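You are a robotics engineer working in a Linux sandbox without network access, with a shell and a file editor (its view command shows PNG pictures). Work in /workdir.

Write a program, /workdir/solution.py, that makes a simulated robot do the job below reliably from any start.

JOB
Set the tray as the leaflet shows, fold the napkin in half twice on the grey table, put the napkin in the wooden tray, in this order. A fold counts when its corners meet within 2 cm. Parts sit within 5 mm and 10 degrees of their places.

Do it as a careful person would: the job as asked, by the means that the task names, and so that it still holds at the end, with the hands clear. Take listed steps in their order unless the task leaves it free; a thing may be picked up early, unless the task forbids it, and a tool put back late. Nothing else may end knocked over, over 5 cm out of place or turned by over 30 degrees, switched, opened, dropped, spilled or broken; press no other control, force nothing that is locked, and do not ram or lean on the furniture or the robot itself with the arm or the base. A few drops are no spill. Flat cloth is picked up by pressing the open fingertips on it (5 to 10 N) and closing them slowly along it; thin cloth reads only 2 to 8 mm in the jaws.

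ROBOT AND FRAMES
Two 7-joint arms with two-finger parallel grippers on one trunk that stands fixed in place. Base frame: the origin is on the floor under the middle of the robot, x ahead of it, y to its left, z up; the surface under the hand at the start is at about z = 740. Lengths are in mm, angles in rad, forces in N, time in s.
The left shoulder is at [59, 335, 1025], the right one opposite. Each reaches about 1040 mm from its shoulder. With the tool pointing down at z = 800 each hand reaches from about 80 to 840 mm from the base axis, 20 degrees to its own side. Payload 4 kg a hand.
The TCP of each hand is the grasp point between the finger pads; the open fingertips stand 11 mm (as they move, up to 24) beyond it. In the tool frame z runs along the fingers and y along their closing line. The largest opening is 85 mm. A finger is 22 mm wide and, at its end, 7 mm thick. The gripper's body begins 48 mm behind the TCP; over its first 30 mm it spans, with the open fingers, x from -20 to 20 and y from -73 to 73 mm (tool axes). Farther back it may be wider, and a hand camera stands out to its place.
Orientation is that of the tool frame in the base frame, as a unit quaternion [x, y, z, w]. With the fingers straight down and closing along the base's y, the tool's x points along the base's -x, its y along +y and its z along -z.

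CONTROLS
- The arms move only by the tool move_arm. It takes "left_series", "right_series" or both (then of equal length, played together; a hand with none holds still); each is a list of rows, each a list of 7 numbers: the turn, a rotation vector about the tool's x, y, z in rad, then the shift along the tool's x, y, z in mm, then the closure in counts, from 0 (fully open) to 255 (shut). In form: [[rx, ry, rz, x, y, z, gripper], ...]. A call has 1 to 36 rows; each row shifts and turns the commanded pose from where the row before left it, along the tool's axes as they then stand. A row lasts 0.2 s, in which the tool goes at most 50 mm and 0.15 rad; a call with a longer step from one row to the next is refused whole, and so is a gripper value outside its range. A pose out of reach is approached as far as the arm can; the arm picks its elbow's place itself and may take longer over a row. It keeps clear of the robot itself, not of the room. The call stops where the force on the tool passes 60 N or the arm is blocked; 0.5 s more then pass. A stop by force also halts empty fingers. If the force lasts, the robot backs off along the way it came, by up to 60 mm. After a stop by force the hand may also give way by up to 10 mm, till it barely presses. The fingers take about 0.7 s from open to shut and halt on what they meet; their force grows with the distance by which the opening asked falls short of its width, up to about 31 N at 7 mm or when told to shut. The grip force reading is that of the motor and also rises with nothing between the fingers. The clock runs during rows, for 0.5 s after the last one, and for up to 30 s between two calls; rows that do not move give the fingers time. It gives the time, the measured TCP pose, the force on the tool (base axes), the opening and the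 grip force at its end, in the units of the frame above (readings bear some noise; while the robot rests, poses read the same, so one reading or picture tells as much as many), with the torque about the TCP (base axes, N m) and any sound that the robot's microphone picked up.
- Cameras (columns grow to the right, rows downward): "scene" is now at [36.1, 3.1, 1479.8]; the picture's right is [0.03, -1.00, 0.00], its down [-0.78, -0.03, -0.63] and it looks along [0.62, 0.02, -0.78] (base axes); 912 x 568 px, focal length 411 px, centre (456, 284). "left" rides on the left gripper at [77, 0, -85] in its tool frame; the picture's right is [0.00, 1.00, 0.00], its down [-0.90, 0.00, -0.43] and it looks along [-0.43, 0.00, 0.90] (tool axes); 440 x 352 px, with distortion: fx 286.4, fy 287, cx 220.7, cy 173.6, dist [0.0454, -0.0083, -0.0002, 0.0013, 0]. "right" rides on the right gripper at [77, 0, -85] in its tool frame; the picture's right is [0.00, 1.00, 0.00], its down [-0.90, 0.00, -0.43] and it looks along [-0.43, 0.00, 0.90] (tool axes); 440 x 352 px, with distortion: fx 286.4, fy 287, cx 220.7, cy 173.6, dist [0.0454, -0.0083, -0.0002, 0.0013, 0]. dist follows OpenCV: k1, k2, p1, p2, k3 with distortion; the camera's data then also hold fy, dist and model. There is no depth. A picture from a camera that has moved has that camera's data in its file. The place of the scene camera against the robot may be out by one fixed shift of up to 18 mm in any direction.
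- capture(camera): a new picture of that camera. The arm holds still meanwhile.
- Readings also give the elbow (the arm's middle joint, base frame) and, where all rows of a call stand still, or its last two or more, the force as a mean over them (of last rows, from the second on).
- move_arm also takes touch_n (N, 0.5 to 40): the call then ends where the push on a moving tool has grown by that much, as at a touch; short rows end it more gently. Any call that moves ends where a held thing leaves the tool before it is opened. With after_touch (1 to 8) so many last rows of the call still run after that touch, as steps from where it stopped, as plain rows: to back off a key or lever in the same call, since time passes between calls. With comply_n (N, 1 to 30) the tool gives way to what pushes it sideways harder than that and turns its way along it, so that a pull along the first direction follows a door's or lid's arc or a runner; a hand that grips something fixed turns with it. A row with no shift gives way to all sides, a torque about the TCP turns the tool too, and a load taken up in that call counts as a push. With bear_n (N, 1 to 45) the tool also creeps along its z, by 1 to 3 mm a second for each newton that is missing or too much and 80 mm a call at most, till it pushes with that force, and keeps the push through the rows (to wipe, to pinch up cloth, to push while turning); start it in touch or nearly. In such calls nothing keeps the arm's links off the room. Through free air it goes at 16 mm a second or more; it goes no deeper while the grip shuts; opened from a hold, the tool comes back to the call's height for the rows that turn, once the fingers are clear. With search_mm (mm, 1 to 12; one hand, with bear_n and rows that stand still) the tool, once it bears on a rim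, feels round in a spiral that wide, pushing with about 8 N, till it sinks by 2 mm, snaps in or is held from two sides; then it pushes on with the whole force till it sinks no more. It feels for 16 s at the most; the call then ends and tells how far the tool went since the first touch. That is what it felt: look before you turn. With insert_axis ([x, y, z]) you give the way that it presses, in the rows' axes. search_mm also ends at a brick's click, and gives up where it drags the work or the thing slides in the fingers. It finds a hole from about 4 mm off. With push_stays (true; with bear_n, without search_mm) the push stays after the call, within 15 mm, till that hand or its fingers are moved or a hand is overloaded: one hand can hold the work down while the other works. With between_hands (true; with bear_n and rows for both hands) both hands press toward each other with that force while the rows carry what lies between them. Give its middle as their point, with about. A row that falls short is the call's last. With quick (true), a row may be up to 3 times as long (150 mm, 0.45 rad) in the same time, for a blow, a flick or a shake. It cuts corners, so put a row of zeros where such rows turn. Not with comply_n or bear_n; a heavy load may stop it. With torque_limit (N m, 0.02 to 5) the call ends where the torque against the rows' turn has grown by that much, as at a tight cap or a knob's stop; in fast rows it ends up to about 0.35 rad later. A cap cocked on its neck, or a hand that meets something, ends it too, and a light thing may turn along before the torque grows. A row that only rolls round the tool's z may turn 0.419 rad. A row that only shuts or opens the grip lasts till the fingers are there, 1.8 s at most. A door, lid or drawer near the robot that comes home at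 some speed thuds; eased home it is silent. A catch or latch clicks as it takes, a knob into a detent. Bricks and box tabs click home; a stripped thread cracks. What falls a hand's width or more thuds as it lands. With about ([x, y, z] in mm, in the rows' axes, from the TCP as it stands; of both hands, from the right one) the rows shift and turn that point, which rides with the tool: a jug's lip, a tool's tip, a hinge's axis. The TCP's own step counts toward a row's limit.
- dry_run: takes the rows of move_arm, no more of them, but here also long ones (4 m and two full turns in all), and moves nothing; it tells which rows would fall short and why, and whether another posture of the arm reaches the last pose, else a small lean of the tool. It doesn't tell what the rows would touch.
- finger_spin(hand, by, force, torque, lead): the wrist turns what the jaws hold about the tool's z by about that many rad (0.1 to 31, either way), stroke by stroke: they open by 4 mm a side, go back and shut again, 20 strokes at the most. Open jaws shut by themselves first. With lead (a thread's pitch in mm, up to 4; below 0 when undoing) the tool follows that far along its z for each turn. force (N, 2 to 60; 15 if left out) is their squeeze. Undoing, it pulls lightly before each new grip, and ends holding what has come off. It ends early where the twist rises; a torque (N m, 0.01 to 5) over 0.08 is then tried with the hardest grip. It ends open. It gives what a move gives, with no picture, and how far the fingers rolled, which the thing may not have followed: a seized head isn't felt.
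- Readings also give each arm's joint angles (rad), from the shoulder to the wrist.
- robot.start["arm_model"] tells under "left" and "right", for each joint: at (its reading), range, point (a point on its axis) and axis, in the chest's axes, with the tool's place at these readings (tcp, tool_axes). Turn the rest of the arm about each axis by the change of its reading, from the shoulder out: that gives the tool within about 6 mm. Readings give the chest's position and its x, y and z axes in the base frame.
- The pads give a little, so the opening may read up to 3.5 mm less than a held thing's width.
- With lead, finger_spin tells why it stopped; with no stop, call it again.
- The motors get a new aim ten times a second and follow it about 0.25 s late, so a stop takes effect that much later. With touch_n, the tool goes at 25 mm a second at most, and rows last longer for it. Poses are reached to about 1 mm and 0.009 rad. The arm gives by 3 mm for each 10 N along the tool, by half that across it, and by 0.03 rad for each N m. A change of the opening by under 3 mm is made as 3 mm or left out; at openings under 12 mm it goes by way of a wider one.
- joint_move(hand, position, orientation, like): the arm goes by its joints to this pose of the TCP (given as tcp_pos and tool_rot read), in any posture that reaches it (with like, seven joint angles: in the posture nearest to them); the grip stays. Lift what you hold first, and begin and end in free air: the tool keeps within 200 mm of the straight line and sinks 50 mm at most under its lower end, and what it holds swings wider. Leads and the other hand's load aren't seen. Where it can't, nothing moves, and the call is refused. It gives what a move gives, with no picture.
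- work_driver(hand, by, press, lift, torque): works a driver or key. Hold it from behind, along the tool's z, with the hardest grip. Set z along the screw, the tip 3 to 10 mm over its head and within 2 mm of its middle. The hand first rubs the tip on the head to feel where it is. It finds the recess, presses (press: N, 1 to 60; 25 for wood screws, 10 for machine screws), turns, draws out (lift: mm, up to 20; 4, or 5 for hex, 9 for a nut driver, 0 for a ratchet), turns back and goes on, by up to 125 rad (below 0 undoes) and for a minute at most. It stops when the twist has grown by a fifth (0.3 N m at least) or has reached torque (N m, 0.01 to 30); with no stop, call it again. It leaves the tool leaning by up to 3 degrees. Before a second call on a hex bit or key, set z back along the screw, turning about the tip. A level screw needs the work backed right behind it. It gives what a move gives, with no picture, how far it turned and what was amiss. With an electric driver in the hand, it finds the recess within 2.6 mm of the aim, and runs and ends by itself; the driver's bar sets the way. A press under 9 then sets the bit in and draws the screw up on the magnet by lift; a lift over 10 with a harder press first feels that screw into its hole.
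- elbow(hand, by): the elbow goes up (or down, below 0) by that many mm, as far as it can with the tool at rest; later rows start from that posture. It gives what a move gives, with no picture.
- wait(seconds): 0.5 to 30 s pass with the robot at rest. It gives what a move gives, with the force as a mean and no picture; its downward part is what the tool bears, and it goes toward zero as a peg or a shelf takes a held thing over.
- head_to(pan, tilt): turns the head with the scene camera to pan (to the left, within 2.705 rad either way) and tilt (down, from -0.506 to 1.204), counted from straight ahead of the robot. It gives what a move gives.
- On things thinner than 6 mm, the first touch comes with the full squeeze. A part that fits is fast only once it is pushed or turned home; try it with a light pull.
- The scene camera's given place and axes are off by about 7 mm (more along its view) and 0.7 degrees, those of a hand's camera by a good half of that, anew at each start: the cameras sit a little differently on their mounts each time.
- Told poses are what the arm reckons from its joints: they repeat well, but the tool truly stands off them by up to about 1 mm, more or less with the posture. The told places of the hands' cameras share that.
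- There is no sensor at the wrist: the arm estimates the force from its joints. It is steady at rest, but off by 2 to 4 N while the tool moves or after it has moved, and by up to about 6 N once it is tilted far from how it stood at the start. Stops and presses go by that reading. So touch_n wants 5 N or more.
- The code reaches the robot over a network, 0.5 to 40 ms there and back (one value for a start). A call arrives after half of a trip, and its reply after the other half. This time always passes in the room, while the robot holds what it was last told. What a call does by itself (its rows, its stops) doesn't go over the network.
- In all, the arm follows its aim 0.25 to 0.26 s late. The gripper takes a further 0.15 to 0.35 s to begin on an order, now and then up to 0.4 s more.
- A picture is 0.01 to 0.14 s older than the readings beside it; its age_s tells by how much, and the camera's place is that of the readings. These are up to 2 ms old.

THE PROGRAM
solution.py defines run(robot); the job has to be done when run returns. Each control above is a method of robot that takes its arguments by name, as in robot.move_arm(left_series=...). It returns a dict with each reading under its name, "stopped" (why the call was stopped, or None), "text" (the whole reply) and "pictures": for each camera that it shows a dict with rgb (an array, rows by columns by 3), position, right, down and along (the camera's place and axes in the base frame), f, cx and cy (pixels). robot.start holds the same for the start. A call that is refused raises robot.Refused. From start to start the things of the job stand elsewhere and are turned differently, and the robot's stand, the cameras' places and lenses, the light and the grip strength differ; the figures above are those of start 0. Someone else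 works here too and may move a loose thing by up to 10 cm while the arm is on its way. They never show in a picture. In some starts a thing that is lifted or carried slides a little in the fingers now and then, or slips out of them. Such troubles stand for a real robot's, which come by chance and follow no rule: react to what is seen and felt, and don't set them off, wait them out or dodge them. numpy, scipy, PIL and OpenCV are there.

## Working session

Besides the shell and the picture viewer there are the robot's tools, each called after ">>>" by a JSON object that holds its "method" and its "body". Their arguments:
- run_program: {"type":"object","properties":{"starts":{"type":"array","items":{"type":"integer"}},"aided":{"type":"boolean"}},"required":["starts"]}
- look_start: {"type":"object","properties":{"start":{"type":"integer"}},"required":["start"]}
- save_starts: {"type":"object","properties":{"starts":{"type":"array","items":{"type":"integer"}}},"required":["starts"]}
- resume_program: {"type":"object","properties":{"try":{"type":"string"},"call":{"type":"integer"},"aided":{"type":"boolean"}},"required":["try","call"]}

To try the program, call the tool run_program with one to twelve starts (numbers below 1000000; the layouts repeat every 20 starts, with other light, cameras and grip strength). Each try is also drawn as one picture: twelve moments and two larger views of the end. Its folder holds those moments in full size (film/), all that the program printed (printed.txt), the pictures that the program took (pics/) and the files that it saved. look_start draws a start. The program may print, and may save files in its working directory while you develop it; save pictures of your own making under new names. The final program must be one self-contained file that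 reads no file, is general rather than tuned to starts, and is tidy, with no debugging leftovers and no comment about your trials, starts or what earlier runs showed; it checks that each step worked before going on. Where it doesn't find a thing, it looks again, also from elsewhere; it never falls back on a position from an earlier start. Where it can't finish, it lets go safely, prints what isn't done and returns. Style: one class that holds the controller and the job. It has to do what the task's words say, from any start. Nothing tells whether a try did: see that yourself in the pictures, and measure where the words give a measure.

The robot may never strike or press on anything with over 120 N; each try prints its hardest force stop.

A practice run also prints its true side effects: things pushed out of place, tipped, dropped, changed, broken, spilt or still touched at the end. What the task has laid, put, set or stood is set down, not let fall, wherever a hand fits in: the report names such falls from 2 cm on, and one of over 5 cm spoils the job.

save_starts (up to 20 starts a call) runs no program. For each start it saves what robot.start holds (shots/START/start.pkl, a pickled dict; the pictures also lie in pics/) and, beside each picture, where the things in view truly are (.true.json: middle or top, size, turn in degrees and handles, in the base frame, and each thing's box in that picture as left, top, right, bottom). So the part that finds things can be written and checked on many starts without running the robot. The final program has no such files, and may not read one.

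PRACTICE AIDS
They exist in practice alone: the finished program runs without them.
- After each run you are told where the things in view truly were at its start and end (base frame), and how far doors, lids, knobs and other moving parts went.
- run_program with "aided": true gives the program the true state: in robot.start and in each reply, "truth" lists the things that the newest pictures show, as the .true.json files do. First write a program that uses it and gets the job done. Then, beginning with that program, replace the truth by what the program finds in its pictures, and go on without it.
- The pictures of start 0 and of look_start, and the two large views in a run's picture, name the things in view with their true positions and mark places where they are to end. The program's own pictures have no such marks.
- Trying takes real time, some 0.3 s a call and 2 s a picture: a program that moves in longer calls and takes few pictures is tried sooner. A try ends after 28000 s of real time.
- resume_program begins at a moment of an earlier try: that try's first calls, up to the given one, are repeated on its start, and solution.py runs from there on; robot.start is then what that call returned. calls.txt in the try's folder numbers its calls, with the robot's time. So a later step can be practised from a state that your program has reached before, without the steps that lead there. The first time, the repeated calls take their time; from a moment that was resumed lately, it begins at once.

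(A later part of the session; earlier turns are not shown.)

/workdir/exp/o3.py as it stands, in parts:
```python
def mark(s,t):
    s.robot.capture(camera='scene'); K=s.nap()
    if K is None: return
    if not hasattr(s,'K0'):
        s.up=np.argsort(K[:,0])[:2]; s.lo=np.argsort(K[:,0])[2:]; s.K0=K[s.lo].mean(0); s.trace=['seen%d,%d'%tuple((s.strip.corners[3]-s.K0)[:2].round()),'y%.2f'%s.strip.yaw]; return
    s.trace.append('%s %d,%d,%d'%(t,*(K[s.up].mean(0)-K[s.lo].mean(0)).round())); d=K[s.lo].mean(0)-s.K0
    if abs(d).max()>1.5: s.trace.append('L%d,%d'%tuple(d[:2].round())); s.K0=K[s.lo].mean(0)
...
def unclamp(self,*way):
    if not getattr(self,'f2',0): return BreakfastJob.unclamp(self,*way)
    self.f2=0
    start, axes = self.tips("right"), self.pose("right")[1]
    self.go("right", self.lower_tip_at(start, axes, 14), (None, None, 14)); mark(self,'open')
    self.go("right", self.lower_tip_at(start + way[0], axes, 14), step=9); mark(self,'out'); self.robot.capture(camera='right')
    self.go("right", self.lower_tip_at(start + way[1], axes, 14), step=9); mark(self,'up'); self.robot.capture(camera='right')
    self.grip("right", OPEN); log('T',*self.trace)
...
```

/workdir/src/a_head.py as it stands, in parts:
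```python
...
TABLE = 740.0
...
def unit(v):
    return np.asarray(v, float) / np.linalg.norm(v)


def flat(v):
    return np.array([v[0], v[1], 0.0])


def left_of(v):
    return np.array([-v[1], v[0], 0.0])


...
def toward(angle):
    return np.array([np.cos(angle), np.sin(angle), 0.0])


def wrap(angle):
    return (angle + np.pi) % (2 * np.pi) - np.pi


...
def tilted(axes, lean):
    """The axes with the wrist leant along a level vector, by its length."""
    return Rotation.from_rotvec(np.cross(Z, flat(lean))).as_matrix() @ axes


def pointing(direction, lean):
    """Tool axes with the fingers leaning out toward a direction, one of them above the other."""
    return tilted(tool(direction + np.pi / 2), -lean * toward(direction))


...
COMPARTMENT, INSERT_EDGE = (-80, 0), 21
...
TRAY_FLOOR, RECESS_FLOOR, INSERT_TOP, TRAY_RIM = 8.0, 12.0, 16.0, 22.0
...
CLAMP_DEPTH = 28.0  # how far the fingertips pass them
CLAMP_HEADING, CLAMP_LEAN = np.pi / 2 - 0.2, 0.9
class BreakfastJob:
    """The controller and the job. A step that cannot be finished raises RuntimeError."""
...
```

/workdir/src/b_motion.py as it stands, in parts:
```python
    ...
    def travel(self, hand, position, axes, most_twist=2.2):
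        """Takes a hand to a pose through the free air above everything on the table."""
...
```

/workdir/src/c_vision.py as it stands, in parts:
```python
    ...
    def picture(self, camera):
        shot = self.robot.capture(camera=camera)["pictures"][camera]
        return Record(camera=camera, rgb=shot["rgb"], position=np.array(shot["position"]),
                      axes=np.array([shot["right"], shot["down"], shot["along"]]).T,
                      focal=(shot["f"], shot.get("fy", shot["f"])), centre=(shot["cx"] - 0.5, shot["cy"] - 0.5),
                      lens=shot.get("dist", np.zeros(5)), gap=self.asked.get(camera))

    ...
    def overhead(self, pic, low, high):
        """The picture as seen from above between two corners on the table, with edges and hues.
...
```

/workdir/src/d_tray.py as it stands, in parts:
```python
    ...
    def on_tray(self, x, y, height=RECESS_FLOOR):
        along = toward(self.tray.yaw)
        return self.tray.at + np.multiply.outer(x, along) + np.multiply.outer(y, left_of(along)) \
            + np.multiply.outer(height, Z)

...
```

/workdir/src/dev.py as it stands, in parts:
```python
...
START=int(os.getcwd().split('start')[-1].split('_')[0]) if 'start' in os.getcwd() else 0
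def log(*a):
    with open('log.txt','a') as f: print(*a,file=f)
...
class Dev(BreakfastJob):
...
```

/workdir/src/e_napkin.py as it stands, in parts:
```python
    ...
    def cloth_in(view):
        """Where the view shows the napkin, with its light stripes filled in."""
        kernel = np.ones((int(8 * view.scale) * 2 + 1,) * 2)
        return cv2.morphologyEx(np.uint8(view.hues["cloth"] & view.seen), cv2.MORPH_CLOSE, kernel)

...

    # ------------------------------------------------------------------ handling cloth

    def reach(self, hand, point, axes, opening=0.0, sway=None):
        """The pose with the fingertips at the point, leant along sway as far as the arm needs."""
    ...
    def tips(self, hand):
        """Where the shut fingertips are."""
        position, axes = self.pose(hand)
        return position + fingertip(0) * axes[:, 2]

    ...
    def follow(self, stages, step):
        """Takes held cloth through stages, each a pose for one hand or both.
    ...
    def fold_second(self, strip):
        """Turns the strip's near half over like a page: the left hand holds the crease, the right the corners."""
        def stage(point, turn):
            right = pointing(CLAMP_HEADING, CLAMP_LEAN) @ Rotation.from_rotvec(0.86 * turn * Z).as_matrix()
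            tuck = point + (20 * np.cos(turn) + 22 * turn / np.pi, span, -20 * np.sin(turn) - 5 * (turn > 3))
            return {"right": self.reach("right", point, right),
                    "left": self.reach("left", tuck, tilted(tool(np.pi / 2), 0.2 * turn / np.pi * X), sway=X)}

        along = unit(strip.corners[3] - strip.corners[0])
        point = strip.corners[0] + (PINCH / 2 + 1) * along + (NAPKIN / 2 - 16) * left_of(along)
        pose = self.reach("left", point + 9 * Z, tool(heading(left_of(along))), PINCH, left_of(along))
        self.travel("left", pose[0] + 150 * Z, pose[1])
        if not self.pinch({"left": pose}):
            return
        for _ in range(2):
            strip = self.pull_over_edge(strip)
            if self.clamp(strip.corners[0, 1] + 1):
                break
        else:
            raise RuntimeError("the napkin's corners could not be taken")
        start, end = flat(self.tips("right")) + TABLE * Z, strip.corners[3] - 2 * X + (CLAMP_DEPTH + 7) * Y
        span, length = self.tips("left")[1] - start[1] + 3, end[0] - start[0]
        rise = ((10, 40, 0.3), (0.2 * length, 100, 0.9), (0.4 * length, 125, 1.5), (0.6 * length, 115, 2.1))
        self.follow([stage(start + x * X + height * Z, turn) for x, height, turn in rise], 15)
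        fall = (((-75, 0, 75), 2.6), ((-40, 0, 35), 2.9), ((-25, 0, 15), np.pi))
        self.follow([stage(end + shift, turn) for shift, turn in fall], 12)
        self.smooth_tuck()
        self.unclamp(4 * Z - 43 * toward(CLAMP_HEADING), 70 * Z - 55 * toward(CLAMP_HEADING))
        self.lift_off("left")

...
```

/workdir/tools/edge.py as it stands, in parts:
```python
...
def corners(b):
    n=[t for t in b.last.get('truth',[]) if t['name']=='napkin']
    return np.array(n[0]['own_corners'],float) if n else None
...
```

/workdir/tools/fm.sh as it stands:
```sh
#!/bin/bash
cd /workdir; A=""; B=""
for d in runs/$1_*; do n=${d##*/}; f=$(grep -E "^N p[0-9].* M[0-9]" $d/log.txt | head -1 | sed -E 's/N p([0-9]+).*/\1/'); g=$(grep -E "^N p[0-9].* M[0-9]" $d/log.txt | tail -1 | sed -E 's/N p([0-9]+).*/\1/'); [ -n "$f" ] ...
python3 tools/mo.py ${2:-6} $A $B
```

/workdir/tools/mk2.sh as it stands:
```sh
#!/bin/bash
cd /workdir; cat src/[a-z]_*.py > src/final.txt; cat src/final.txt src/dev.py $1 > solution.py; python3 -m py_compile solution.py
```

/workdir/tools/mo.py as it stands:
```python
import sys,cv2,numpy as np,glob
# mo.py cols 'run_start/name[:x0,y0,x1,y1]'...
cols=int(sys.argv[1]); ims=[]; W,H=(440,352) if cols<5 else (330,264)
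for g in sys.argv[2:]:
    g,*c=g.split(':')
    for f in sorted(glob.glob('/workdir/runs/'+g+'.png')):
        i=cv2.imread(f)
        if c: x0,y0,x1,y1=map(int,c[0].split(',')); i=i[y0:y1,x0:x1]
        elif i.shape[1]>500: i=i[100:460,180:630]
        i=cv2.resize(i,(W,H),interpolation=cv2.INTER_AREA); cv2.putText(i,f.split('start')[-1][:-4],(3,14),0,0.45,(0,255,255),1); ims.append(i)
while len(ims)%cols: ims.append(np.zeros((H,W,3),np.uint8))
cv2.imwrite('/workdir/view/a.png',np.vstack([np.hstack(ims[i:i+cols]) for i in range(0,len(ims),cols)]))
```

View /workdir/view/a.png

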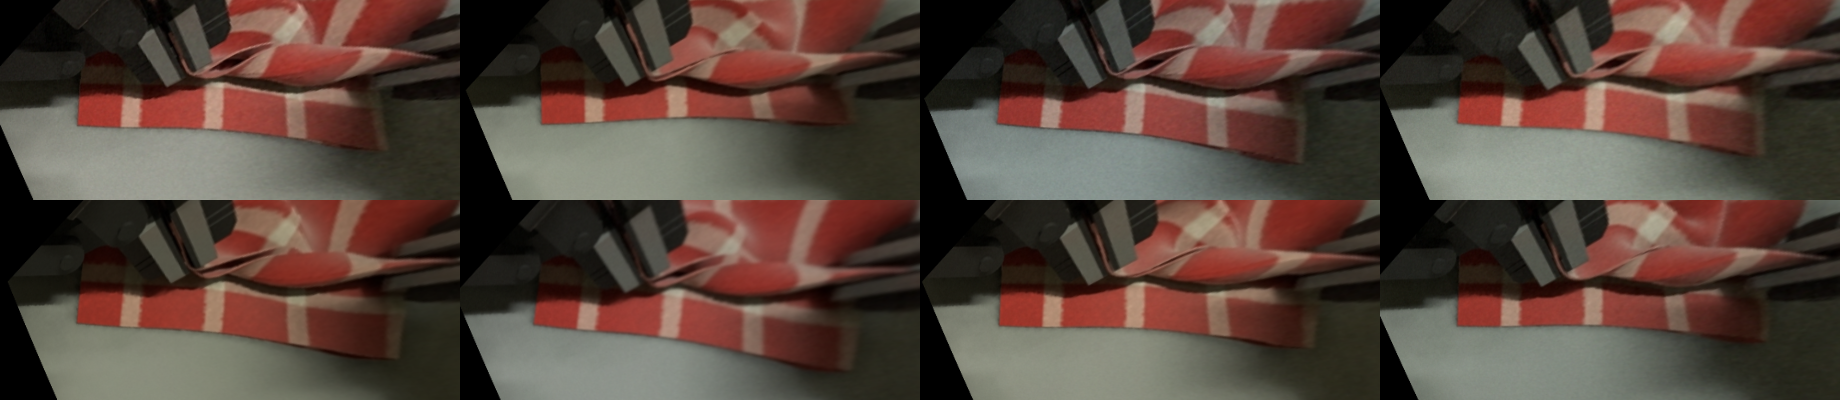

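```bash
cd /workdir; cp -r src bak/src_053; python3 - <<'E'
def sub(f,a,b):
    s=open(f).read(); assert s.count(a)==1,(f,a,s.count(a)); open(f,'w').write(s.replace(a,b))
n='src/e_napkin.py'
sub(n,"""    # ------------------------------------------------------------------ handling cloth
""","""    def far_side(self, strip):
        \"\"\"The far right corner of the strip under its raised half, and how much farther the left one lies.\"\"\"
        pic, corner = self.picture("right"), strip.corners[3]
        pic.gap = None
        view = self.overhead(pic, corner - (25, 25, 0), corner + (45, 140, 0))
        points = view.low + np.argwhere(self.cloth_in(view)) / view.scale
        left, out = points[points[:, 1] > corner[1] + 115], points @ (1, -1)
        if not len(left) or out.max() < corner @ (1, -1, 0) - 25:
            return corner, 0.0
        right = points[out > out.max() - 20]
        return np.array([right[:, 0].max(), right[:, 1].min(), TABLE]), left[:, 0].max() - right[:, 0].max()

    # ------------------------------------------------------------------ handling cloth
""")
sub(n,"""        def stage(point, turn):
            right""","""        def stage(point, turn, lead=0.0):
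            right""")
sub(n,"tuck = point + (20 * np.cos(turn) + 22 * turn / np.pi, span,","tuck = point + (20 * np.cos(turn) + 15 * turn / np.pi + lead, span,")
sub(n,"""        start, end = flat(self.tips("right")) + TABLE * Z, strip.corners[3] - 2 * X + (CLAMP_DEPTH + 7) * Y
        span, length = self.tips("left")[1] - start[1] + 3, end[0] - start[0]
""","""        start, depth = flat(self.tips("right")) + TABLE * Z, CLAMP_DEPTH + 7
        span, length = self.tips("left")[1] - start[1] + 3, strip.corners[3, 0] - start[0]
""")
sub(n,"""        fall = (((-75, 0, 75), 2.6), ((-40, 0, 35), 2.9), ((-25, 0, 15), np.pi))
        self.follow([stage(end + shift, turn) for shift, turn in fall], 12)
""","""        fall = ((-77, 75, 2.6), (-42, 35, 2.9))
        self.follow([stage(strip.corners[3] + (x, depth, height), turn) for x, height, turn in fall], 12)
        corner, slant = self.far_side(strip)
        self.follow([stage(corner + (-BACK, depth, 15), np.pi, slant + BACK - 22)], 12)
""")
E
cat > exp/o4.py <<'E'
_fs=Dev.far_side
def fs(s,st):
    c,sl=_fs(s,st); mark(s,'fall'); s.trace.append('far%d,%d sl%d(%d)'%(*(c-s.K0)[:2].round(),sl,st.corners[2,0]-st.corners[3,0])); return c,sl
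Dev.far_side=fs
def smooth(s):
    mark(s,'held'); s.robot.capture(camera='right'); log('O p%d'%(s.robot.k-1)); _sm(s); log('T',*s.trace[2:])
Dev.smooth_tuck=smooth
def lay(self):
    def stage(point, direction, bend, angle):
        return {"right": self.reach("right", point, tilted(pointing(direction, np.pi/2), angle*toward(direction+bend)))}
    hang, start = 185, flat(self.tips("right")) + TABLE * Z
    aloft = start + 70 * unit(X + Y) + (hang + 110) * Z
    self.follow([stage(start + x * unit(X + Y) + height * Z, CLAMP_HEADING, 0, np.pi/2-CLAMP_LEAN)
                 for x, height in ((15, 35), (60, 130))] + [stage(aloft, 1.15, 0, 0.47)], 18)
    self.travel("right", *(stage(aloft, 0.2, B, 1.5) if B else stage(aloft,0.7,0,1.07))["right"])
    yaw = wrap(2 * self.tray.yaw + np.pi) / 2; A=1.45 if B else 1.27
    end = self.on_tray(*COMPARTMENT, TRAY_FLOOR) - (38+5*bool(B)) * toward(yaw) + (66-8*bool(B)) * left_of(toward(yaw))
    arc = ((hang + 12+D, hang + 100, B, A), (hang + 12+D, hang + 10, B, A), (hang+D, hang, B, A),
           (hang - 45+D, hang - 35, B, A), (55+D,67,B,A-0.15),(20+D*.7, 32, B/2, 1.1), (0, 12, 0, 1.07))
    stages = [stage(end + x * toward(yaw - (0.9 if B else np.pi / 4)) + height * Z, yaw - (0.3 if B else 0.2), b, a) for x, height, b, a in arc]
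    self.follow(stages[:2], 22)
    self.follow(stages[2:], 13)
    self.unclamp(*[height * Z - x * toward(yaw - 0.2) for x, height in ((25, 6), (50, 35), (50, 90))])
Dev.lay_in_tray=lay; Dev.unclamp=BreakfastJob.unclamp
BACK=[25,19][START%2]
B,D=[(0,0),(0,30),(-0.6,30)][START%3]
log('PAR  ',BACK,B,D)
E
tools/mk2.sh "exp/n4.py exp/o3.py exp/o4.py"
```

```text
(no output)
```

>>> {"method": "run_program", "body": {"starts": [220,221,222,223,224,225,226,227,228,229,230,231], "aided": true}}

```text
start 220: the program ran to its end; ended at 310 s after 126 calls; force stops 0; side effects: none; picture: runs/054_start220/film.png
truly, at the start (base frame, mm): breakfast tray middle [717.0, -252.0, 751.0], turned 100.0 degrees; egg cup middle [463.0, -140.0, 758.0], turned 90.0 degrees; boiled egg middle [499.0, 12.0, 772.0], turned 90.0 degrees; egg cup middle [531.0, -153.0, 758.0], turned 90.0 degrees; boiled egg middle [499.0, -62.0, 772.0], turned 90.0 degrees; egg spoon middle [493.0, -227.0, 748.0], turned -84.0 degrees; egg spoon middle [472.0, -289.0, 748.0], turned 102.0 degrees; salt pot middle [469.0, -373.0, 768.0], turned -24.0 degrees; pepper pot middle [415.0, -359.0, 768.0], turned 13.0 degrees; mustard pot middle [536.0, -370.0, 757.0], turned -4.0 degrees; mustard lid middle [480.0, 159.0, 754.0], turned 70.0 degrees; napkin middle [710.0, 268.0, 740.0], its own corners [[528.0, 395.0, 741.0], [582.0, 97.0, 741.0], [882.0, 146.0, 741.0], [827.0, 444.0, 741.0]], 100% lying open; grey table top [747.0, 34.0, 740.0], turned 90.0 degrees; wooden tray top [731.0, -330.0, 748.0], turned 100.0 degrees; pulp holder middle [499.0, -25.0, 749.0], turned 90.0 degrees
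truly, at the end (base frame, mm): breakfast tray middle [717.0, -252.0, 751.0], turned 100.0 degrees; boiled egg middle [705.0, -191.0, 780.0], turned 51.0 degrees; boiled egg middle [499.0, -62.0, 772.0], turned 90.0 degrees; mustard lid middle [693.0, -119.0, 772.0], turned 20.0 degrees; napkin middle [727.0, -322.0, 751.0], its own corners [[650.0, -257.0, 751.0], [650.0, -260.0, 751.0], [646.0, -260.0, 750.0], [649.0, -261.0, 749.0]], 27% lying open; grey table top [747.0, 34.0, 740.0], turned 90.0 degrees

start 221: the program ran to its end; ended at 295 s after 119 calls; force stops 0; side effects: none; picture: runs/054_start221/film.png
truly, at the start (base frame, mm): breakfast tray middle [617.0, -150.0, 751.0], turned -84.0 degrees; egg cup middle [313.0, -157.0, 758.0], turned -180.0 degrees; boiled egg middle [379.0, 13.0, 772.0], turned 82.0 degrees; egg cup middle [415.0, -150.0, 758.0], turned -52.0 degrees; boiled egg middle [375.0, 215.0, 768.0], turned -179.0 degrees; egg spoon middle [311.0, -405.0, 748.0], turned 0.0 degrees; egg spoon middle [369.0, -254.0, 748.0], turned 90.0 degrees; salt pot middle [442.0, -372.0, 768.0], turned -102.0 degrees; pepper pot middle [362.0, -354.0, 768.0], turned 79.0 degrees; mustard pot middle [426.0, -319.0, 757.0], turned 95.0 degrees; mustard lid middle [357.0, 143.0, 754.0], turned -23.0 degrees; napkin middle [594.0, 258.0, 740.0], its own corners [[428.0, 405.0, 741.0], [447.0, 103.0, 741.0], [750.0, 117.0, 741.0], [731.0, 418.0, 741.0]], 100% lying open; grey table top [647.0, 34.0, 740.0], turned 90.0 degrees; wooden tray top [608.0, -70.0, 748.0], turned -84.0 degrees; pulp holder middle [374.0, -24.0, 749.0], turned 82.0 degrees
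truly, at the end (base frame, mm): breakfast tray middle [617.0, -150.0, 751.0], turned -84.0 degrees; boiled egg middle [624.0, -213.0, 780.0], turned 35.0 degrees; boiled egg middle [554.0, -218.0, 780.0], turned 121.0 degrees; mustard lid middle [633.0, -284.0, 772.0], turned -78.0 degrees; napkin middle [593.0, -65.0, 752.0], its own corners [[513.0, 1.0, 749.0], [511.0, -3.0, 749.0], [526.0, 6.0, 749.0], [530.0, 6.0, 749.0]], 27% lying open; grey table top [647.0, 34.0, 740.0], turned 90.0 degrees; wooden tray top [608.0, -70.0, 748.0], turned -84.0 degrees

start 222: the program ran to its end; ended at 353 s after 140 calls; force stops 0; side effects: none; picture: runs/054_start222/film.png
truly, at the start (base frame, mm): breakfast tray middle [723.0, -246.0, 751.0], turned 87.0 degrees; egg cup middle [459.0, -159.0, 758.0], turned 90.0 degrees; boiled egg middle [490.0, -4.0, 772.0], turned 68.0 degrees; egg cup middle [531.0, -153.0, 758.0], turned 90.0 degrees; boiled egg middle [662.0, 8.0, 768.0], turned 123.0 degrees; egg spoon middle [497.0, -217.0, 748.0], turned -89.0 degrees; egg spoon middle [479.0, -279.0, 748.0], turned -95.0 degrees; salt pot middle [550.0, -377.0, 768.0], turned 169.0 degrees; pepper pot middle [434.0, -357.0, 768.0], turned 46.0 degrees; mustard pot middle [491.0, -345.0, 757.0], turned 95.0 degrees; mustard lid middle [473.0, 147.0, 754.0], turned 60.0 degrees; napkin middle [712.0, 258.0, 740.0], its own corners [[587.0, 441.0, 741.0], [533.0, 143.0, 741.0], [830.0, 83.0, 741.0], [885.0, 381.0, 741.0]], 100% lying open; grey table top [747.0, 34.0, 740.0], turned 90.0 degrees; wooden tray top [719.0, -326.0, 748.0], turned 87.0 degrees; pulp holder middle [476.0, -38.0, 749.0], turned 68.0 degrees
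truly, at the end (base frame, mm): breakfast tray middle [723.0, -246.0, 751.0], turned 87.0 degrees; egg cup middle [459.0, -159.0, 758.0], turned 90.0 degrees; boiled egg middle [724.0, -186.0, 780.0], turned 30.0 degrees; egg cup middle [531.0, -153.0, 758.0], turned 90.0 degrees; boiled egg middle [800.0, -189.0, 780.0], turned 94.0 degrees; egg spoon middle [497.0, -217.0, 748.0], turned -89.0 degrees; mustard lid middle [734.0, -113.0, 772.0], turned 13.0 degrees; napkin middle [710.0, -320.0, 752.0], its own corners [[642.0, -240.0, 750.0], [640.0, -243.0, 750.0], [650.0, -245.0, 749.0], [651.0, -244.0, 748.0]], 26% lying open; grey table top [747.0, 34.0, 740.0], turned 90.0 degrees

start 223: the program ran to its end; ended at 300 s after 126 calls; force stops 0; side effects: none; picture: runs/054_start223/film.png
truly, at the start (base frame, mm): breakfast tray middle [603.0, -129.0, 751.0], turned -91.0 degrees; egg cup middle [537.0, -404.0, 758.0], turned 169.0 degrees; boiled egg middle [355.0, 156.0, 768.0], turned 179.0 degrees; egg cup middle [406.0, -152.0, 758.0], turned 102.0 degrees; boiled egg middle [369.0, -68.0, 772.0], turned 92.0 degrees; egg spoon middle [354.0, -217.0, 748.0], turned 82.0 degrees; egg spoon middle [395.0, -265.0, 748.0], turned -88.0 degrees; salt pot middle [369.0, -375.0, 768.0], turned -112.0 degrees; pepper pot middle [370.0, -316.0, 768.0], turned -131.0 degrees; mustard pot middle [435.0, -346.0, 757.0], turned -53.0 degrees; mustard lid middle [302.0, 86.0, 754.0], turned -159.0 degrees; napkin middle [601.0, 273.0, 740.0], its own corners [[424.0, 407.0, 741.0], [466.0, 108.0, 741.0], [768.0, 144.0, 741.0], [726.0, 443.0, 741.0]], 100% lying open; grey table top [647.0, 34.0, 740.0], turned 90.0 degrees;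 wooden tray top [604.0, -49.0, 748.0], turned -91.0 degrees; pulp holder middle [368.0, -31.0, 749.0], turned 92.0 degrees; breakfast leaflet middle [853.0, -161.0, 873.0], turned -87.0 degrees
truly, at the end (base frame, mm): breakfast tray middle [603.0, -131.0, 751.0], turned -91.0 degrees; napkin middle [601.0, -42.0, 752.0], its own corners [[534.0, 32.0, 752.0], [535.0, 30.0, 751.0], [534.0, 38.0, 750.0], [537.0, 36.0, 749.0]], 27% lying open; grey table top [647.0, 34.0, 740.0], turned 90.0 degrees; wooden tray top [604.0, -51.0, 748.0], turned -91.0 degrees

start 224: the program ran to its end; ended at 296 s after 119 calls; force stops 0; side effects: none; picture: runs/054_start224/film.png
truly, at the start (base frame, mm): breakfast tray middle [572.0, -165.0, 751.0], turned -84.0 degrees; egg cup middle [310.0, -127.0, 758.0], turned 23.0 degrees; boiled egg middle [369.0, 46.0, 772.0], turned 89.0 degrees; egg cup middle [399.0, -145.0, 758.0], turned 91.0 degrees; boiled egg middle [289.0, 62.0, 768.0], turned -154.0 degrees; egg spoon middle [369.0, -223.0, 748.0], turned -90.0 degrees; egg spoon middle [355.0, -280.0, 748.0], turned -89.0 degrees; salt pot middle [351.0, -337.0, 768.0], turned 45.0 degrees; pepper pot middle [273.0, -414.0, 768.0], turned 68.0 degrees; mustard pot middle [371.0, -397.0, 757.0], turned 17.0 degrees; mustard lid middle [305.0, 192.0, 754.0], turned 4.0 degrees; napkin middle [570.0, 256.0, 740.0], its own corners [[405.0, 405.0, 741.0], [421.0, 103.0, 741.0], [725.0, 113.0, 741.0], [709.0, 415.0, 741.0]], 100% lying open; grey table top [597.0, 34.0, 740.0], turned 90.0 degrees; wooden tray top [564.0, -86.0, 748.0], turned -84.0 degrees; breakfast leaflet middle [828.0, -180.0, 873.0], turned -91.0 degrees; pulp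 holder middle [368.0, 9.0, 749.0], turned 89.0 degrees
truly, at the end (base frame, mm): breakfast tray middle [572.0, -165.0, 751.0], turned -84.0 degrees; boiled egg middle [582.0, -226.0, 780.0], turned 38.0 degrees; napkin middle [553.0, -85.0, 752.0], its own corners [[485.0, -14.0, 751.0], [481.0, -15.0, 750.0], [480.0, -15.0, 749.0], [484.0, -15.0, 749.0]], 27% lying open; grey table top [597.0, 34.0, 740.0], turned 90.0 degrees; wooden tray top [564.0, -86.0, 748.0], turned -84.0 degrees

start 225: the program ran to its end; ended at 101 s after 39 calls; force stops 0; side effects: none; picture: runs/054_start225/film.png
truly, at the start (base frame, mm): breakfast tray middle [644.0, -90.0, 751.0], turned 87.0 degrees; egg cup middle [410.0, -52.0, 758.0], turned 84.0 degrees; boiled egg middle [449.0, 97.0, 772.0], turned 69.0 degrees; egg cup middle [481.0, -54.0, 758.0], turned 90.0 degrees; boiled egg middle [412.0, 276.0, 768.0], turned -155.0 degrees; egg spoon middle [445.0, -116.0, 748.0], turned -92.0 degrees; egg spoon middle [436.0, -166.0, 748.0], turned -96.0 degrees; salt pot middle [449.0, -222.0, 768.0], turned 5.0 degrees; pepper pot middle [387.0, -270.0, 768.0], turned -178.0 degrees; mustard pot middle [452.0, -294.0, 757.0], turned -106.0 degrees; mustard lid middle [411.0, 200.0, 754.0], turned -10.0 degrees; napkin middle [635.0, 379.0, 740.0], its own corners [[461.0, 516.0, 741.0], [497.0, 216.0, 741.0], [799.0, 247.0, 741.0], [763.0, 547.0, 741.0]], 100% lying open; grey table top [697.0, 134.0, 740.0], turned 90.0 degrees; wooden tray top [640.0, -170.0, 748.0], turned 87.0 degrees; pulp holder middle [436.0, 62.0, 749.0], turned 69.0 degrees
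truly, at the end (base frame, mm): breakfast tray middle [644.0, -90.0, 751.0], turned 87.0 degrees; boiled egg middle [645.0, -27.0, 780.0], turned 20.0 degrees; boiled egg middle [722.0, -29.0, 780.0], turned 145.0 degrees; mustard lid middle [376.0, 134.0, 754.0], turned -4.0 degrees; napkin middle [527.0, 295.0, 740.0], its own corners [[354.0, 433.0, 741.0], [389.0, 132.0, 741.0], [691.0, 162.0, 741.0], [656.0, 463.0, 741.0]], 100% lying open; grey table top [697.0, 134.0, 740.0], turned 90.0 degrees
Not done: folding the napkin, putting the napkin in the tray (the napkin does not lie neatly folded).

start 226: the program ran to its end; ended at 302 s after 128 calls; force stops 0; side effects: none; picture: runs/054_start226/film.png
truly, at the start (base frame, mm): breakfast tray middle [580.0, -93.0, 751.0], turned 93.0 degrees; egg cup middle [398.0, -15.0, 758.0], turned 114.0 degrees; boiled egg middle [313.0, 108.0, 772.0], turned 85.0 degrees; egg cup middle [374.0, -98.0, 758.0], turned 99.0 degrees; boiled egg middle [306.0, 34.0, 772.0], turned 85.0 degrees; egg spoon middle [320.0, -165.0, 748.0], turned -84.0 degrees; egg spoon middle [323.0, -381.0, 748.0], turned 171.0 degrees; salt pot middle [334.0, -277.0, 768.0], turned -170.0 degrees; pepper pot middle [419.0, -210.0, 768.0], turned -90.0 degrees; mustard pot middle [393.0, -312.0, 757.0], turned 60.0 degrees; mustard lid middle [308.0, 180.0, 754.0], turned -77.0 degrees; napkin middle [512.0, 347.0, 740.0], its own corners [[354.0, 503.0, 741.0], [357.0, 200.0, 741.0], [660.0, 198.0, 741.0], [657.0, 500.0, 741.0]], 100% lying open; grey table top [597.0, 84.0, 740.0], turned 90.0 degrees; wooden tray top [584.0, -173.0, 748.0], turned 93.0 degrees; pulp holder middle [309.0, 71.0, 749.0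], turned 85.0 degrees; breakfast leaflet middle [827.0, -97.0, 873.0], turned -92.0 degrees
truly, at the end (base frame, mm): breakfast tray middle [580.0, -93.0, 751.0], turned 93.0 degrees; egg cup middle [398.0, -15.0, 758.0], turned 114.0 degrees; napkin middle [577.0, -165.0, 752.0], its own corners [[507.0, -93.0, 751.0], [507.0, -94.0, 750.0], [506.0, -91.0, 749.0], [511.0, -91.0, 749.0]], 27% lying open; grey table top [597.0, 84.0, 740.0], turned 90.0 degrees

start 227: the program ran to its end; ended at 300 s after 126 calls; force stops 0; side effects: none; picture: runs/054_start227/film.png
truly, at the start (base frame, mm): breakfast tray middle [738.0, -137.0, 751.0], turned -88.0 degrees; egg cup middle [564.0, -81.0, 758.0], turned 61.0 degrees; boiled egg middle [480.0, 39.0, 772.0], turned 93.0 degrees; egg cup middle [471.0, -121.0, 758.0], turned 69.0 degrees; boiled egg middle [484.0, -35.0, 772.0], turned 93.0 degrees; egg spoon middle [493.0, -193.0, 748.0], turned -94.0 degrees; egg spoon middle [516.0, -247.0, 748.0], turned -89.0 degrees; salt pot middle [565.0, -369.0, 768.0], turned -133.0 degrees; pepper pot middle [497.0, -316.0, 768.0], turned 82.0 degrees; mustard pot middle [500.0, -376.0, 757.0], turned -2.0 degrees; mustard lid middle [459.0, 127.0, 754.0], turned -15.0 degrees; napkin middle [715.0, 256.0, 740.0], its own corners [[585.0, 436.0, 741.0], [538.0, 137.0, 741.0], [838.0, 84.0, 741.0], [884.0, 383.0, 741.0]], 100% lying open; grey table top [747.0, 34.0, 740.0], turned 90.0 degrees; wooden tray top [736.0, -57.0, 748.0], turned -88.0 degrees; pulp holder middle [482.0, 2.0, 749.0], turned 93.0 degrees
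truly, at the end (base frame, mm): breakfast tray middle [738.0, -137.0, 751.0], turned -88.0 degrees; egg cup middle [564.0, -81.0, 758.0], turned 61.0 degrees; boiled egg middle [743.0, -199.0, 780.0], turned 50.0 degrees; boiled egg middle [484.0, -35.0, 772.0], turned 93.0 degrees; mustard lid middle [745.0, -270.0, 772.0], turned -66.0 degrees; napkin middle [725.0, -54.0, 752.0], its own corners [[654.0, 17.0, 752.0], [657.0, 15.0, 751.0], [657.0, 21.0, 750.0], [662.0, 20.0, 749.0]], 27% lying open; wooden tray top [736.0, -57.0, 748.0], turned -88.0 degrees

start 228: the program ran to its end; ended at 291 s after 126 calls; force stops 0; side effects: none; picture: runs/054_start228/film.png
truly, at the start (base frame, mm): breakfast tray middle [635.0, -83.0, 751.0], turned -87.0 degrees; egg cup middle [359.0, -103.0, 758.0], turned 90.0 degrees; boiled egg middle [372.0, 47.0, 772.0], turned 110.0 degrees; egg cup middle [437.0, -108.0, 758.0], turned 85.0 degrees; boiled egg middle [397.0, -23.0, 772.0], turned 110.0 degrees; egg spoon middle [410.0, -165.0, 748.0], turned -93.0 degrees; egg spoon middle [346.0, -247.0, 748.0], turned 22.0 degrees; salt pot middle [433.0, -264.0, 768.0], turned 97.0 degrees; pepper pot middle [520.0, -342.0, 768.0], turned -120.0 degrees; mustard pot middle [360.0, -338.0, 757.0], turned -166.0 degrees; mustard lid middle [342.0, 256.0, 754.0], turned -36.0 degrees; napkin middle [562.0, 340.0, 740.0], its own corners [[389.0, 479.0, 741.0], [422.0, 179.0, 741.0], [725.0, 207.0, 741.0], [691.0, 507.0, 741.0]], 100% lying open; grey table top [647.0, 84.0, 740.0], turned 90.0 degrees; wooden tray top [630.0, -3.0, 748.0], turned -87.0 degrees; pulp holder middle [385.0, 12.0, 749.0], turned 110.0 degrees; breakfast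 leaflet middle [876.0, -116.0, 873.0], turned -90.0 degrees
truly, at the end (base frame, mm): breakfast tray middle [635.0, -84.0, 751.0], turned -87.0 degrees; boiled egg middle [641.0, -146.0, 780.0], turned 59.0 degrees; boiled egg middle [397.0, -23.0, 772.0], turned 110.0 degrees; napkin middle [627.0, 4.0, 752.0], its own corners [[560.0, 77.0, 752.0], [561.0, 75.0, 751.0], [558.0, 82.0, 750.0], [560.0, 79.0, 749.0]], 28% lying open; grey table top [647.0, 84.0, 740.0], turned 90.0 degrees; wooden tray top [631.0, -4.0, 748.0], turned -87.0 degrees

start 229: the program ran to its end; ended at 308 s after 127 calls; force stops 0; side effects: none; picture: runs/054_start229/film.png
truly, at the start (base frame, mm): breakfast tray middle [732.0, -154.0, 751.0], turned -92.0 degrees; egg cup middle [449.0, -113.0, 758.0], turned -99.0 degrees; boiled egg middle [538.0, 18.0, 772.0], turned 93.0 degrees; egg cup middle [558.0, -134.0, 758.0], turned 99.0 degrees; boiled egg middle [543.0, -56.0, 772.0], turned 93.0 degrees; egg spoon middle [519.0, -205.0, 748.0], turned -99.0 degrees; egg spoon middle [494.0, -260.0, 748.0], turned -90.0 degrees; salt pot middle [466.0, -349.0, 768.0], turned -73.0 degrees; pepper pot middle [473.0, -405.0, 768.0], turned -174.0 degrees; mustard pot middle [570.0, -339.0, 757.0], turned -60.0 degrees; mustard lid middle [474.0, 97.0, 754.0], turned -102.0 degrees; napkin middle [697.0, 264.0, 740.0], its own corners [[605.0, 465.0, 741.0], [501.0, 181.0, 741.0], [784.0, 71.0, 741.0], [888.0, 355.0, 741.0]], 100% lying open; grey table top [747.0, 34.0, 740.0], turned 90.0 degrees; wooden tray top [735.0, -74.0, 748.0], turned -92.0 degrees; pulp holder middle [540.0, -19.0, 749.0], turned 93.0 degrees
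truly, at the end (base frame, mm): breakfast tray middle [732.0, -154.0, 751.0], turned -92.0 degrees; egg cup middle [449.0, -113.0, 758.0], turned -99.0 degrees; boiled egg middle [734.0, -214.0, 780.0], turned 51.0 degrees; egg cup middle [558.0, -134.0, 758.0], turned 99.0 degrees; boiled egg middle [543.0, -56.0, 772.0], turned 93.0 degrees; egg spoon middle [519.0, -205.0, 748.0], turned -99.0 degrees; mustard lid middle [729.0, -288.0, 772.0], turned -148.0 degrees; napkin middle [733.0, -66.0, 752.0], its own corners [[663.0, 3.0, 751.0], [663.0, 1.0, 751.0], [663.0, 12.0, 750.0], [666.0, 11.0, 749.0]], 28% lying open; grey table top [747.0, 34.0, 740.0], turned 90.0 degrees

start 230: the program ran to its end; ended at 330 s after 137 calls; force stops 0; side effects: none; picture: runs/054_start230/film.png
truly, at the start (base frame, mm): breakfast tray middle [565.0, -252.0, 751.0], turned -87.0 degrees; egg cup middle [305.0, -129.0, 758.0], turned 85.0 degrees; boiled egg middle [323.0, 38.0, 772.0], turned 117.0 degrees; egg cup middle [389.0, -147.0, 758.0], turned 82.0 degrees; boiled egg middle [357.0, -28.0, 772.0], turned 117.0 degrees; egg spoon middle [323.0, -211.0, 748.0], turned -97.0 degrees; egg spoon middle [324.0, -263.0, 748.0], turned -89.0 degrees; salt pot middle [266.0, -346.0, 768.0], turned 148.0 degrees; pepper pot middle [339.0, -336.0, 768.0], turned -153.0 degrees; mustard pot middle [394.0, -398.0, 757.0], turned 138.0 degrees; mustard lid middle [491.0, 25.0, 754.0], turned -176.0 degrees; napkin middle [532.0, 280.0, 740.0], its own corners [[361.0, 422.0, 741.0], [390.0, 121.0, 741.0], [693.0, 144.0, 741.0], [664.0, 445.0, 741.0]], 100% lying open; grey table top [597.0, 34.0, 740.0], turned 90.0 degrees; wooden tray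 top [561.0, -172.0, 748.0], turned -87.0 degrees; pulp holder middle [340.0, 5.0, 749.0], turned 117.0 degrees; breakfast leaflet middle [830.0, -83.0, 873.0], turned -91.0 degrees
truly, at the end (base frame, mm): breakfast tray middle [565.0, -252.0, 751.0], turned -87.0 degrees; mustard lid middle [577.0, -387.0, 772.0], turned 140.0 degrees; napkin middle [546.0, -173.0, 751.0], its own corners [[478.0, -94.0, 751.0], [479.0, -96.0, 750.0], [482.0, -99.0, 749.0], [486.0, -99.0, 749.0]], 27% lying open; grey table top [597.0, 34.0, 740.0], turned 90.0 degrees

start 231: the program ran to its end; ended at 287 s after 115 calls; force stops 0; side effects: none; picture: runs/054_start231/film.png
truly, at the start (base frame, mm): breakfast tray middle [612.0, -140.0, 751.0], turned -97.0 degrees; egg cup middle [347.0, -126.0, 758.0], turned 89.0 degrees; boiled egg middle [404.0, 36.0, 772.0], turned 81.0 degrees; egg cup middle [426.0, -120.0, 758.0], turned 74.0 degrees; boiled egg middle [392.0, -37.0, 772.0], turned 81.0 degrees; egg spoon middle [368.0, -216.0, 748.0], turned -96.0 degrees; egg spoon middle [399.0, -262.0, 748.0], turned -92.0 degrees; salt pot middle [415.0, -379.0, 768.0], turned -39.0 degrees; pepper pot middle [329.0, -402.0, 768.0], turned 175.0 degrees; mustard pot middle [341.0, -324.0, 757.0], turned -32.0 degrees; mustard lid middle [350.0, 147.0, 754.0], turned -135.0 degrees; napkin middle [577.0, 242.0, 740.0], its own corners [[417.0, 396.0, 741.0], [424.0, 93.0, 741.0], [727.0, 94.0, 741.0], [721.0, 397.0, 741.0]], 100% lying open; grey table top [647.0, 34.0, 740.0], turned 90.0 degrees; wooden tray top [621.0, -60.0, 748.0], turned -97.0 degrees; pulp holder middle [398.0, 0.0, 749.0], turned 81.0 degrees; breakfast leaflet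 middle [870.0, -178.0, 873.0], turned -90.0 degrees
truly, at the end (base frame, mm): breakfast tray middle [612.0, -140.0, 751.0], turned -97.0 degrees; boiled egg middle [608.0, -202.0, 780.0], turned 34.0 degrees; egg cup middle [426.0, -120.0, 758.0], turned 74.0 degrees; boiled egg middle [392.0, -37.0, 772.0], turned 81.0 degrees; napkin middle [614.0, -53.0, 752.0], its own corners [[555.0, 32.0, 749.0], [550.0, 28.0, 749.0], [565.0, 35.0, 750.0], [569.0, 33.0, 749.0]], 27% lying open; grey table top [647.0, 34.0, 740.0], turned 90.0 degrees; wooden tray top [621.0, -60.0, 748.0], turned -97.0 degrees
```

```bash
cd /workdir; cat > tools/ft.sh <<'E'
#!/bin/bash
for d in /workdir/runs/$1_*; do echo "${d##*start} $(grep -h PAR $d/log.txt | cut -c6-) $(grep '^T' $d/log.txt | sed -E 's/fall [-0-9,]+ //') $(grep -E '^N p[0-9].* M' $d/log.txt | sed -E 's/.* M/M/;s/ AB/:/' | tr '\n' '|')"; done
E
chmod +x tools/ft.sh; tools/ft.sh 054; tools/fm.sh 054 6; cut -c1-150 runs/054_start225/log.txt | tail -8
```

```text
220  25 0 30 T far2,-3 sl0(1) held -22,8,36 L-2,0 M14:-10,-4|M8:-4,4|M5:2,2|
221  19 -0.6 30 T L-3,-2 far3,-2 sl-1(0) held -19,10,34 M12:-4,0|M9:1,0|M21:-16,-7|
222  25 0 0 T L2,2 far2,-2 sl-8(1) held -22,8,35 M16:-7,-6|M8:-6,2|M8:-5,0|M11:-10,3|
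223  19 0 30 T far1,-3 sl3(2) held -17,16,34 L-4,-7 M9:-2,3|M8:4,-2|M8:-1,-6|
224  25 -0.6 30 T L-4,-1 far2,-2 sl6(3) held -29,14,34 L2,-5 M9:-6,-4|M8:-5,3|M5:1,0|
225  19 0 0  
226  25 0 30 T far2,-3 sl0(1) held -30,10,34 L5,-1 M13:-4,4|M5:1,-2|M5:-2,-2|
227  19 -0.6 30 T L-3,-4 far3,-3 sl4(3) held -15,12,34 L-2,-2 M10:-2,0|M8:0,-2|M9:-4,-4|
228  25 0 0 T far1,-3 sl1(4) held -21,14,36 L-4,-6 M15:-10,2|M9:2,2|M7:2,-4|
229  19 0 30 T L0,-2 far2,-1 sl4(2) held -13,18,34 L-4,-7 M10:-2,6|M9:6,0|M11:-2,-10|
230  25 -0.6 30 T far2,-1 sl0(3) held -32,10,34 L6,0 M10:-2,-6|M10:-6,-2|M13:-7,-3|M9:-6,4|
231  19 0 0 T far3,-1 sl-3(1) held -20,11,34 L2,0 M12:-2,1|M12:0,4|M19:-14,-4|
  [7] MOVED boiled egg [[449.0, 97.0, 772.0], [412.0, 276.0, 768.0]] -> [449.  98. 872.] tcp [446.  93. 883.]
  [8] MOVED boiled egg [[449.0, 98.0, 872.0], [412.0, 276.0, 768.0]] -> [645. -27. 780.] tcp [639. -27. 891.]
  [10] MOVED boiled egg [[645.0, -27.0, 780.0], [412.0, 276.0, 768.0]] -> [413. 276. 868.] tcp [409. 269. 879.]
  [11] MOVED boiled egg [[645.0, -27.0, 780.0], [413.0, 276.0, 868.0]] -> [722. -29. 780.] tcp [714. -30. 890.]
[12] napkin front 352.0
N p2 f0 [279 383] 0.10 [304 305 301 302] 
N p5++ fNone [163 294] 0.12 [337 304 317 302] 
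real 129 clock 90.4 calls 34
```

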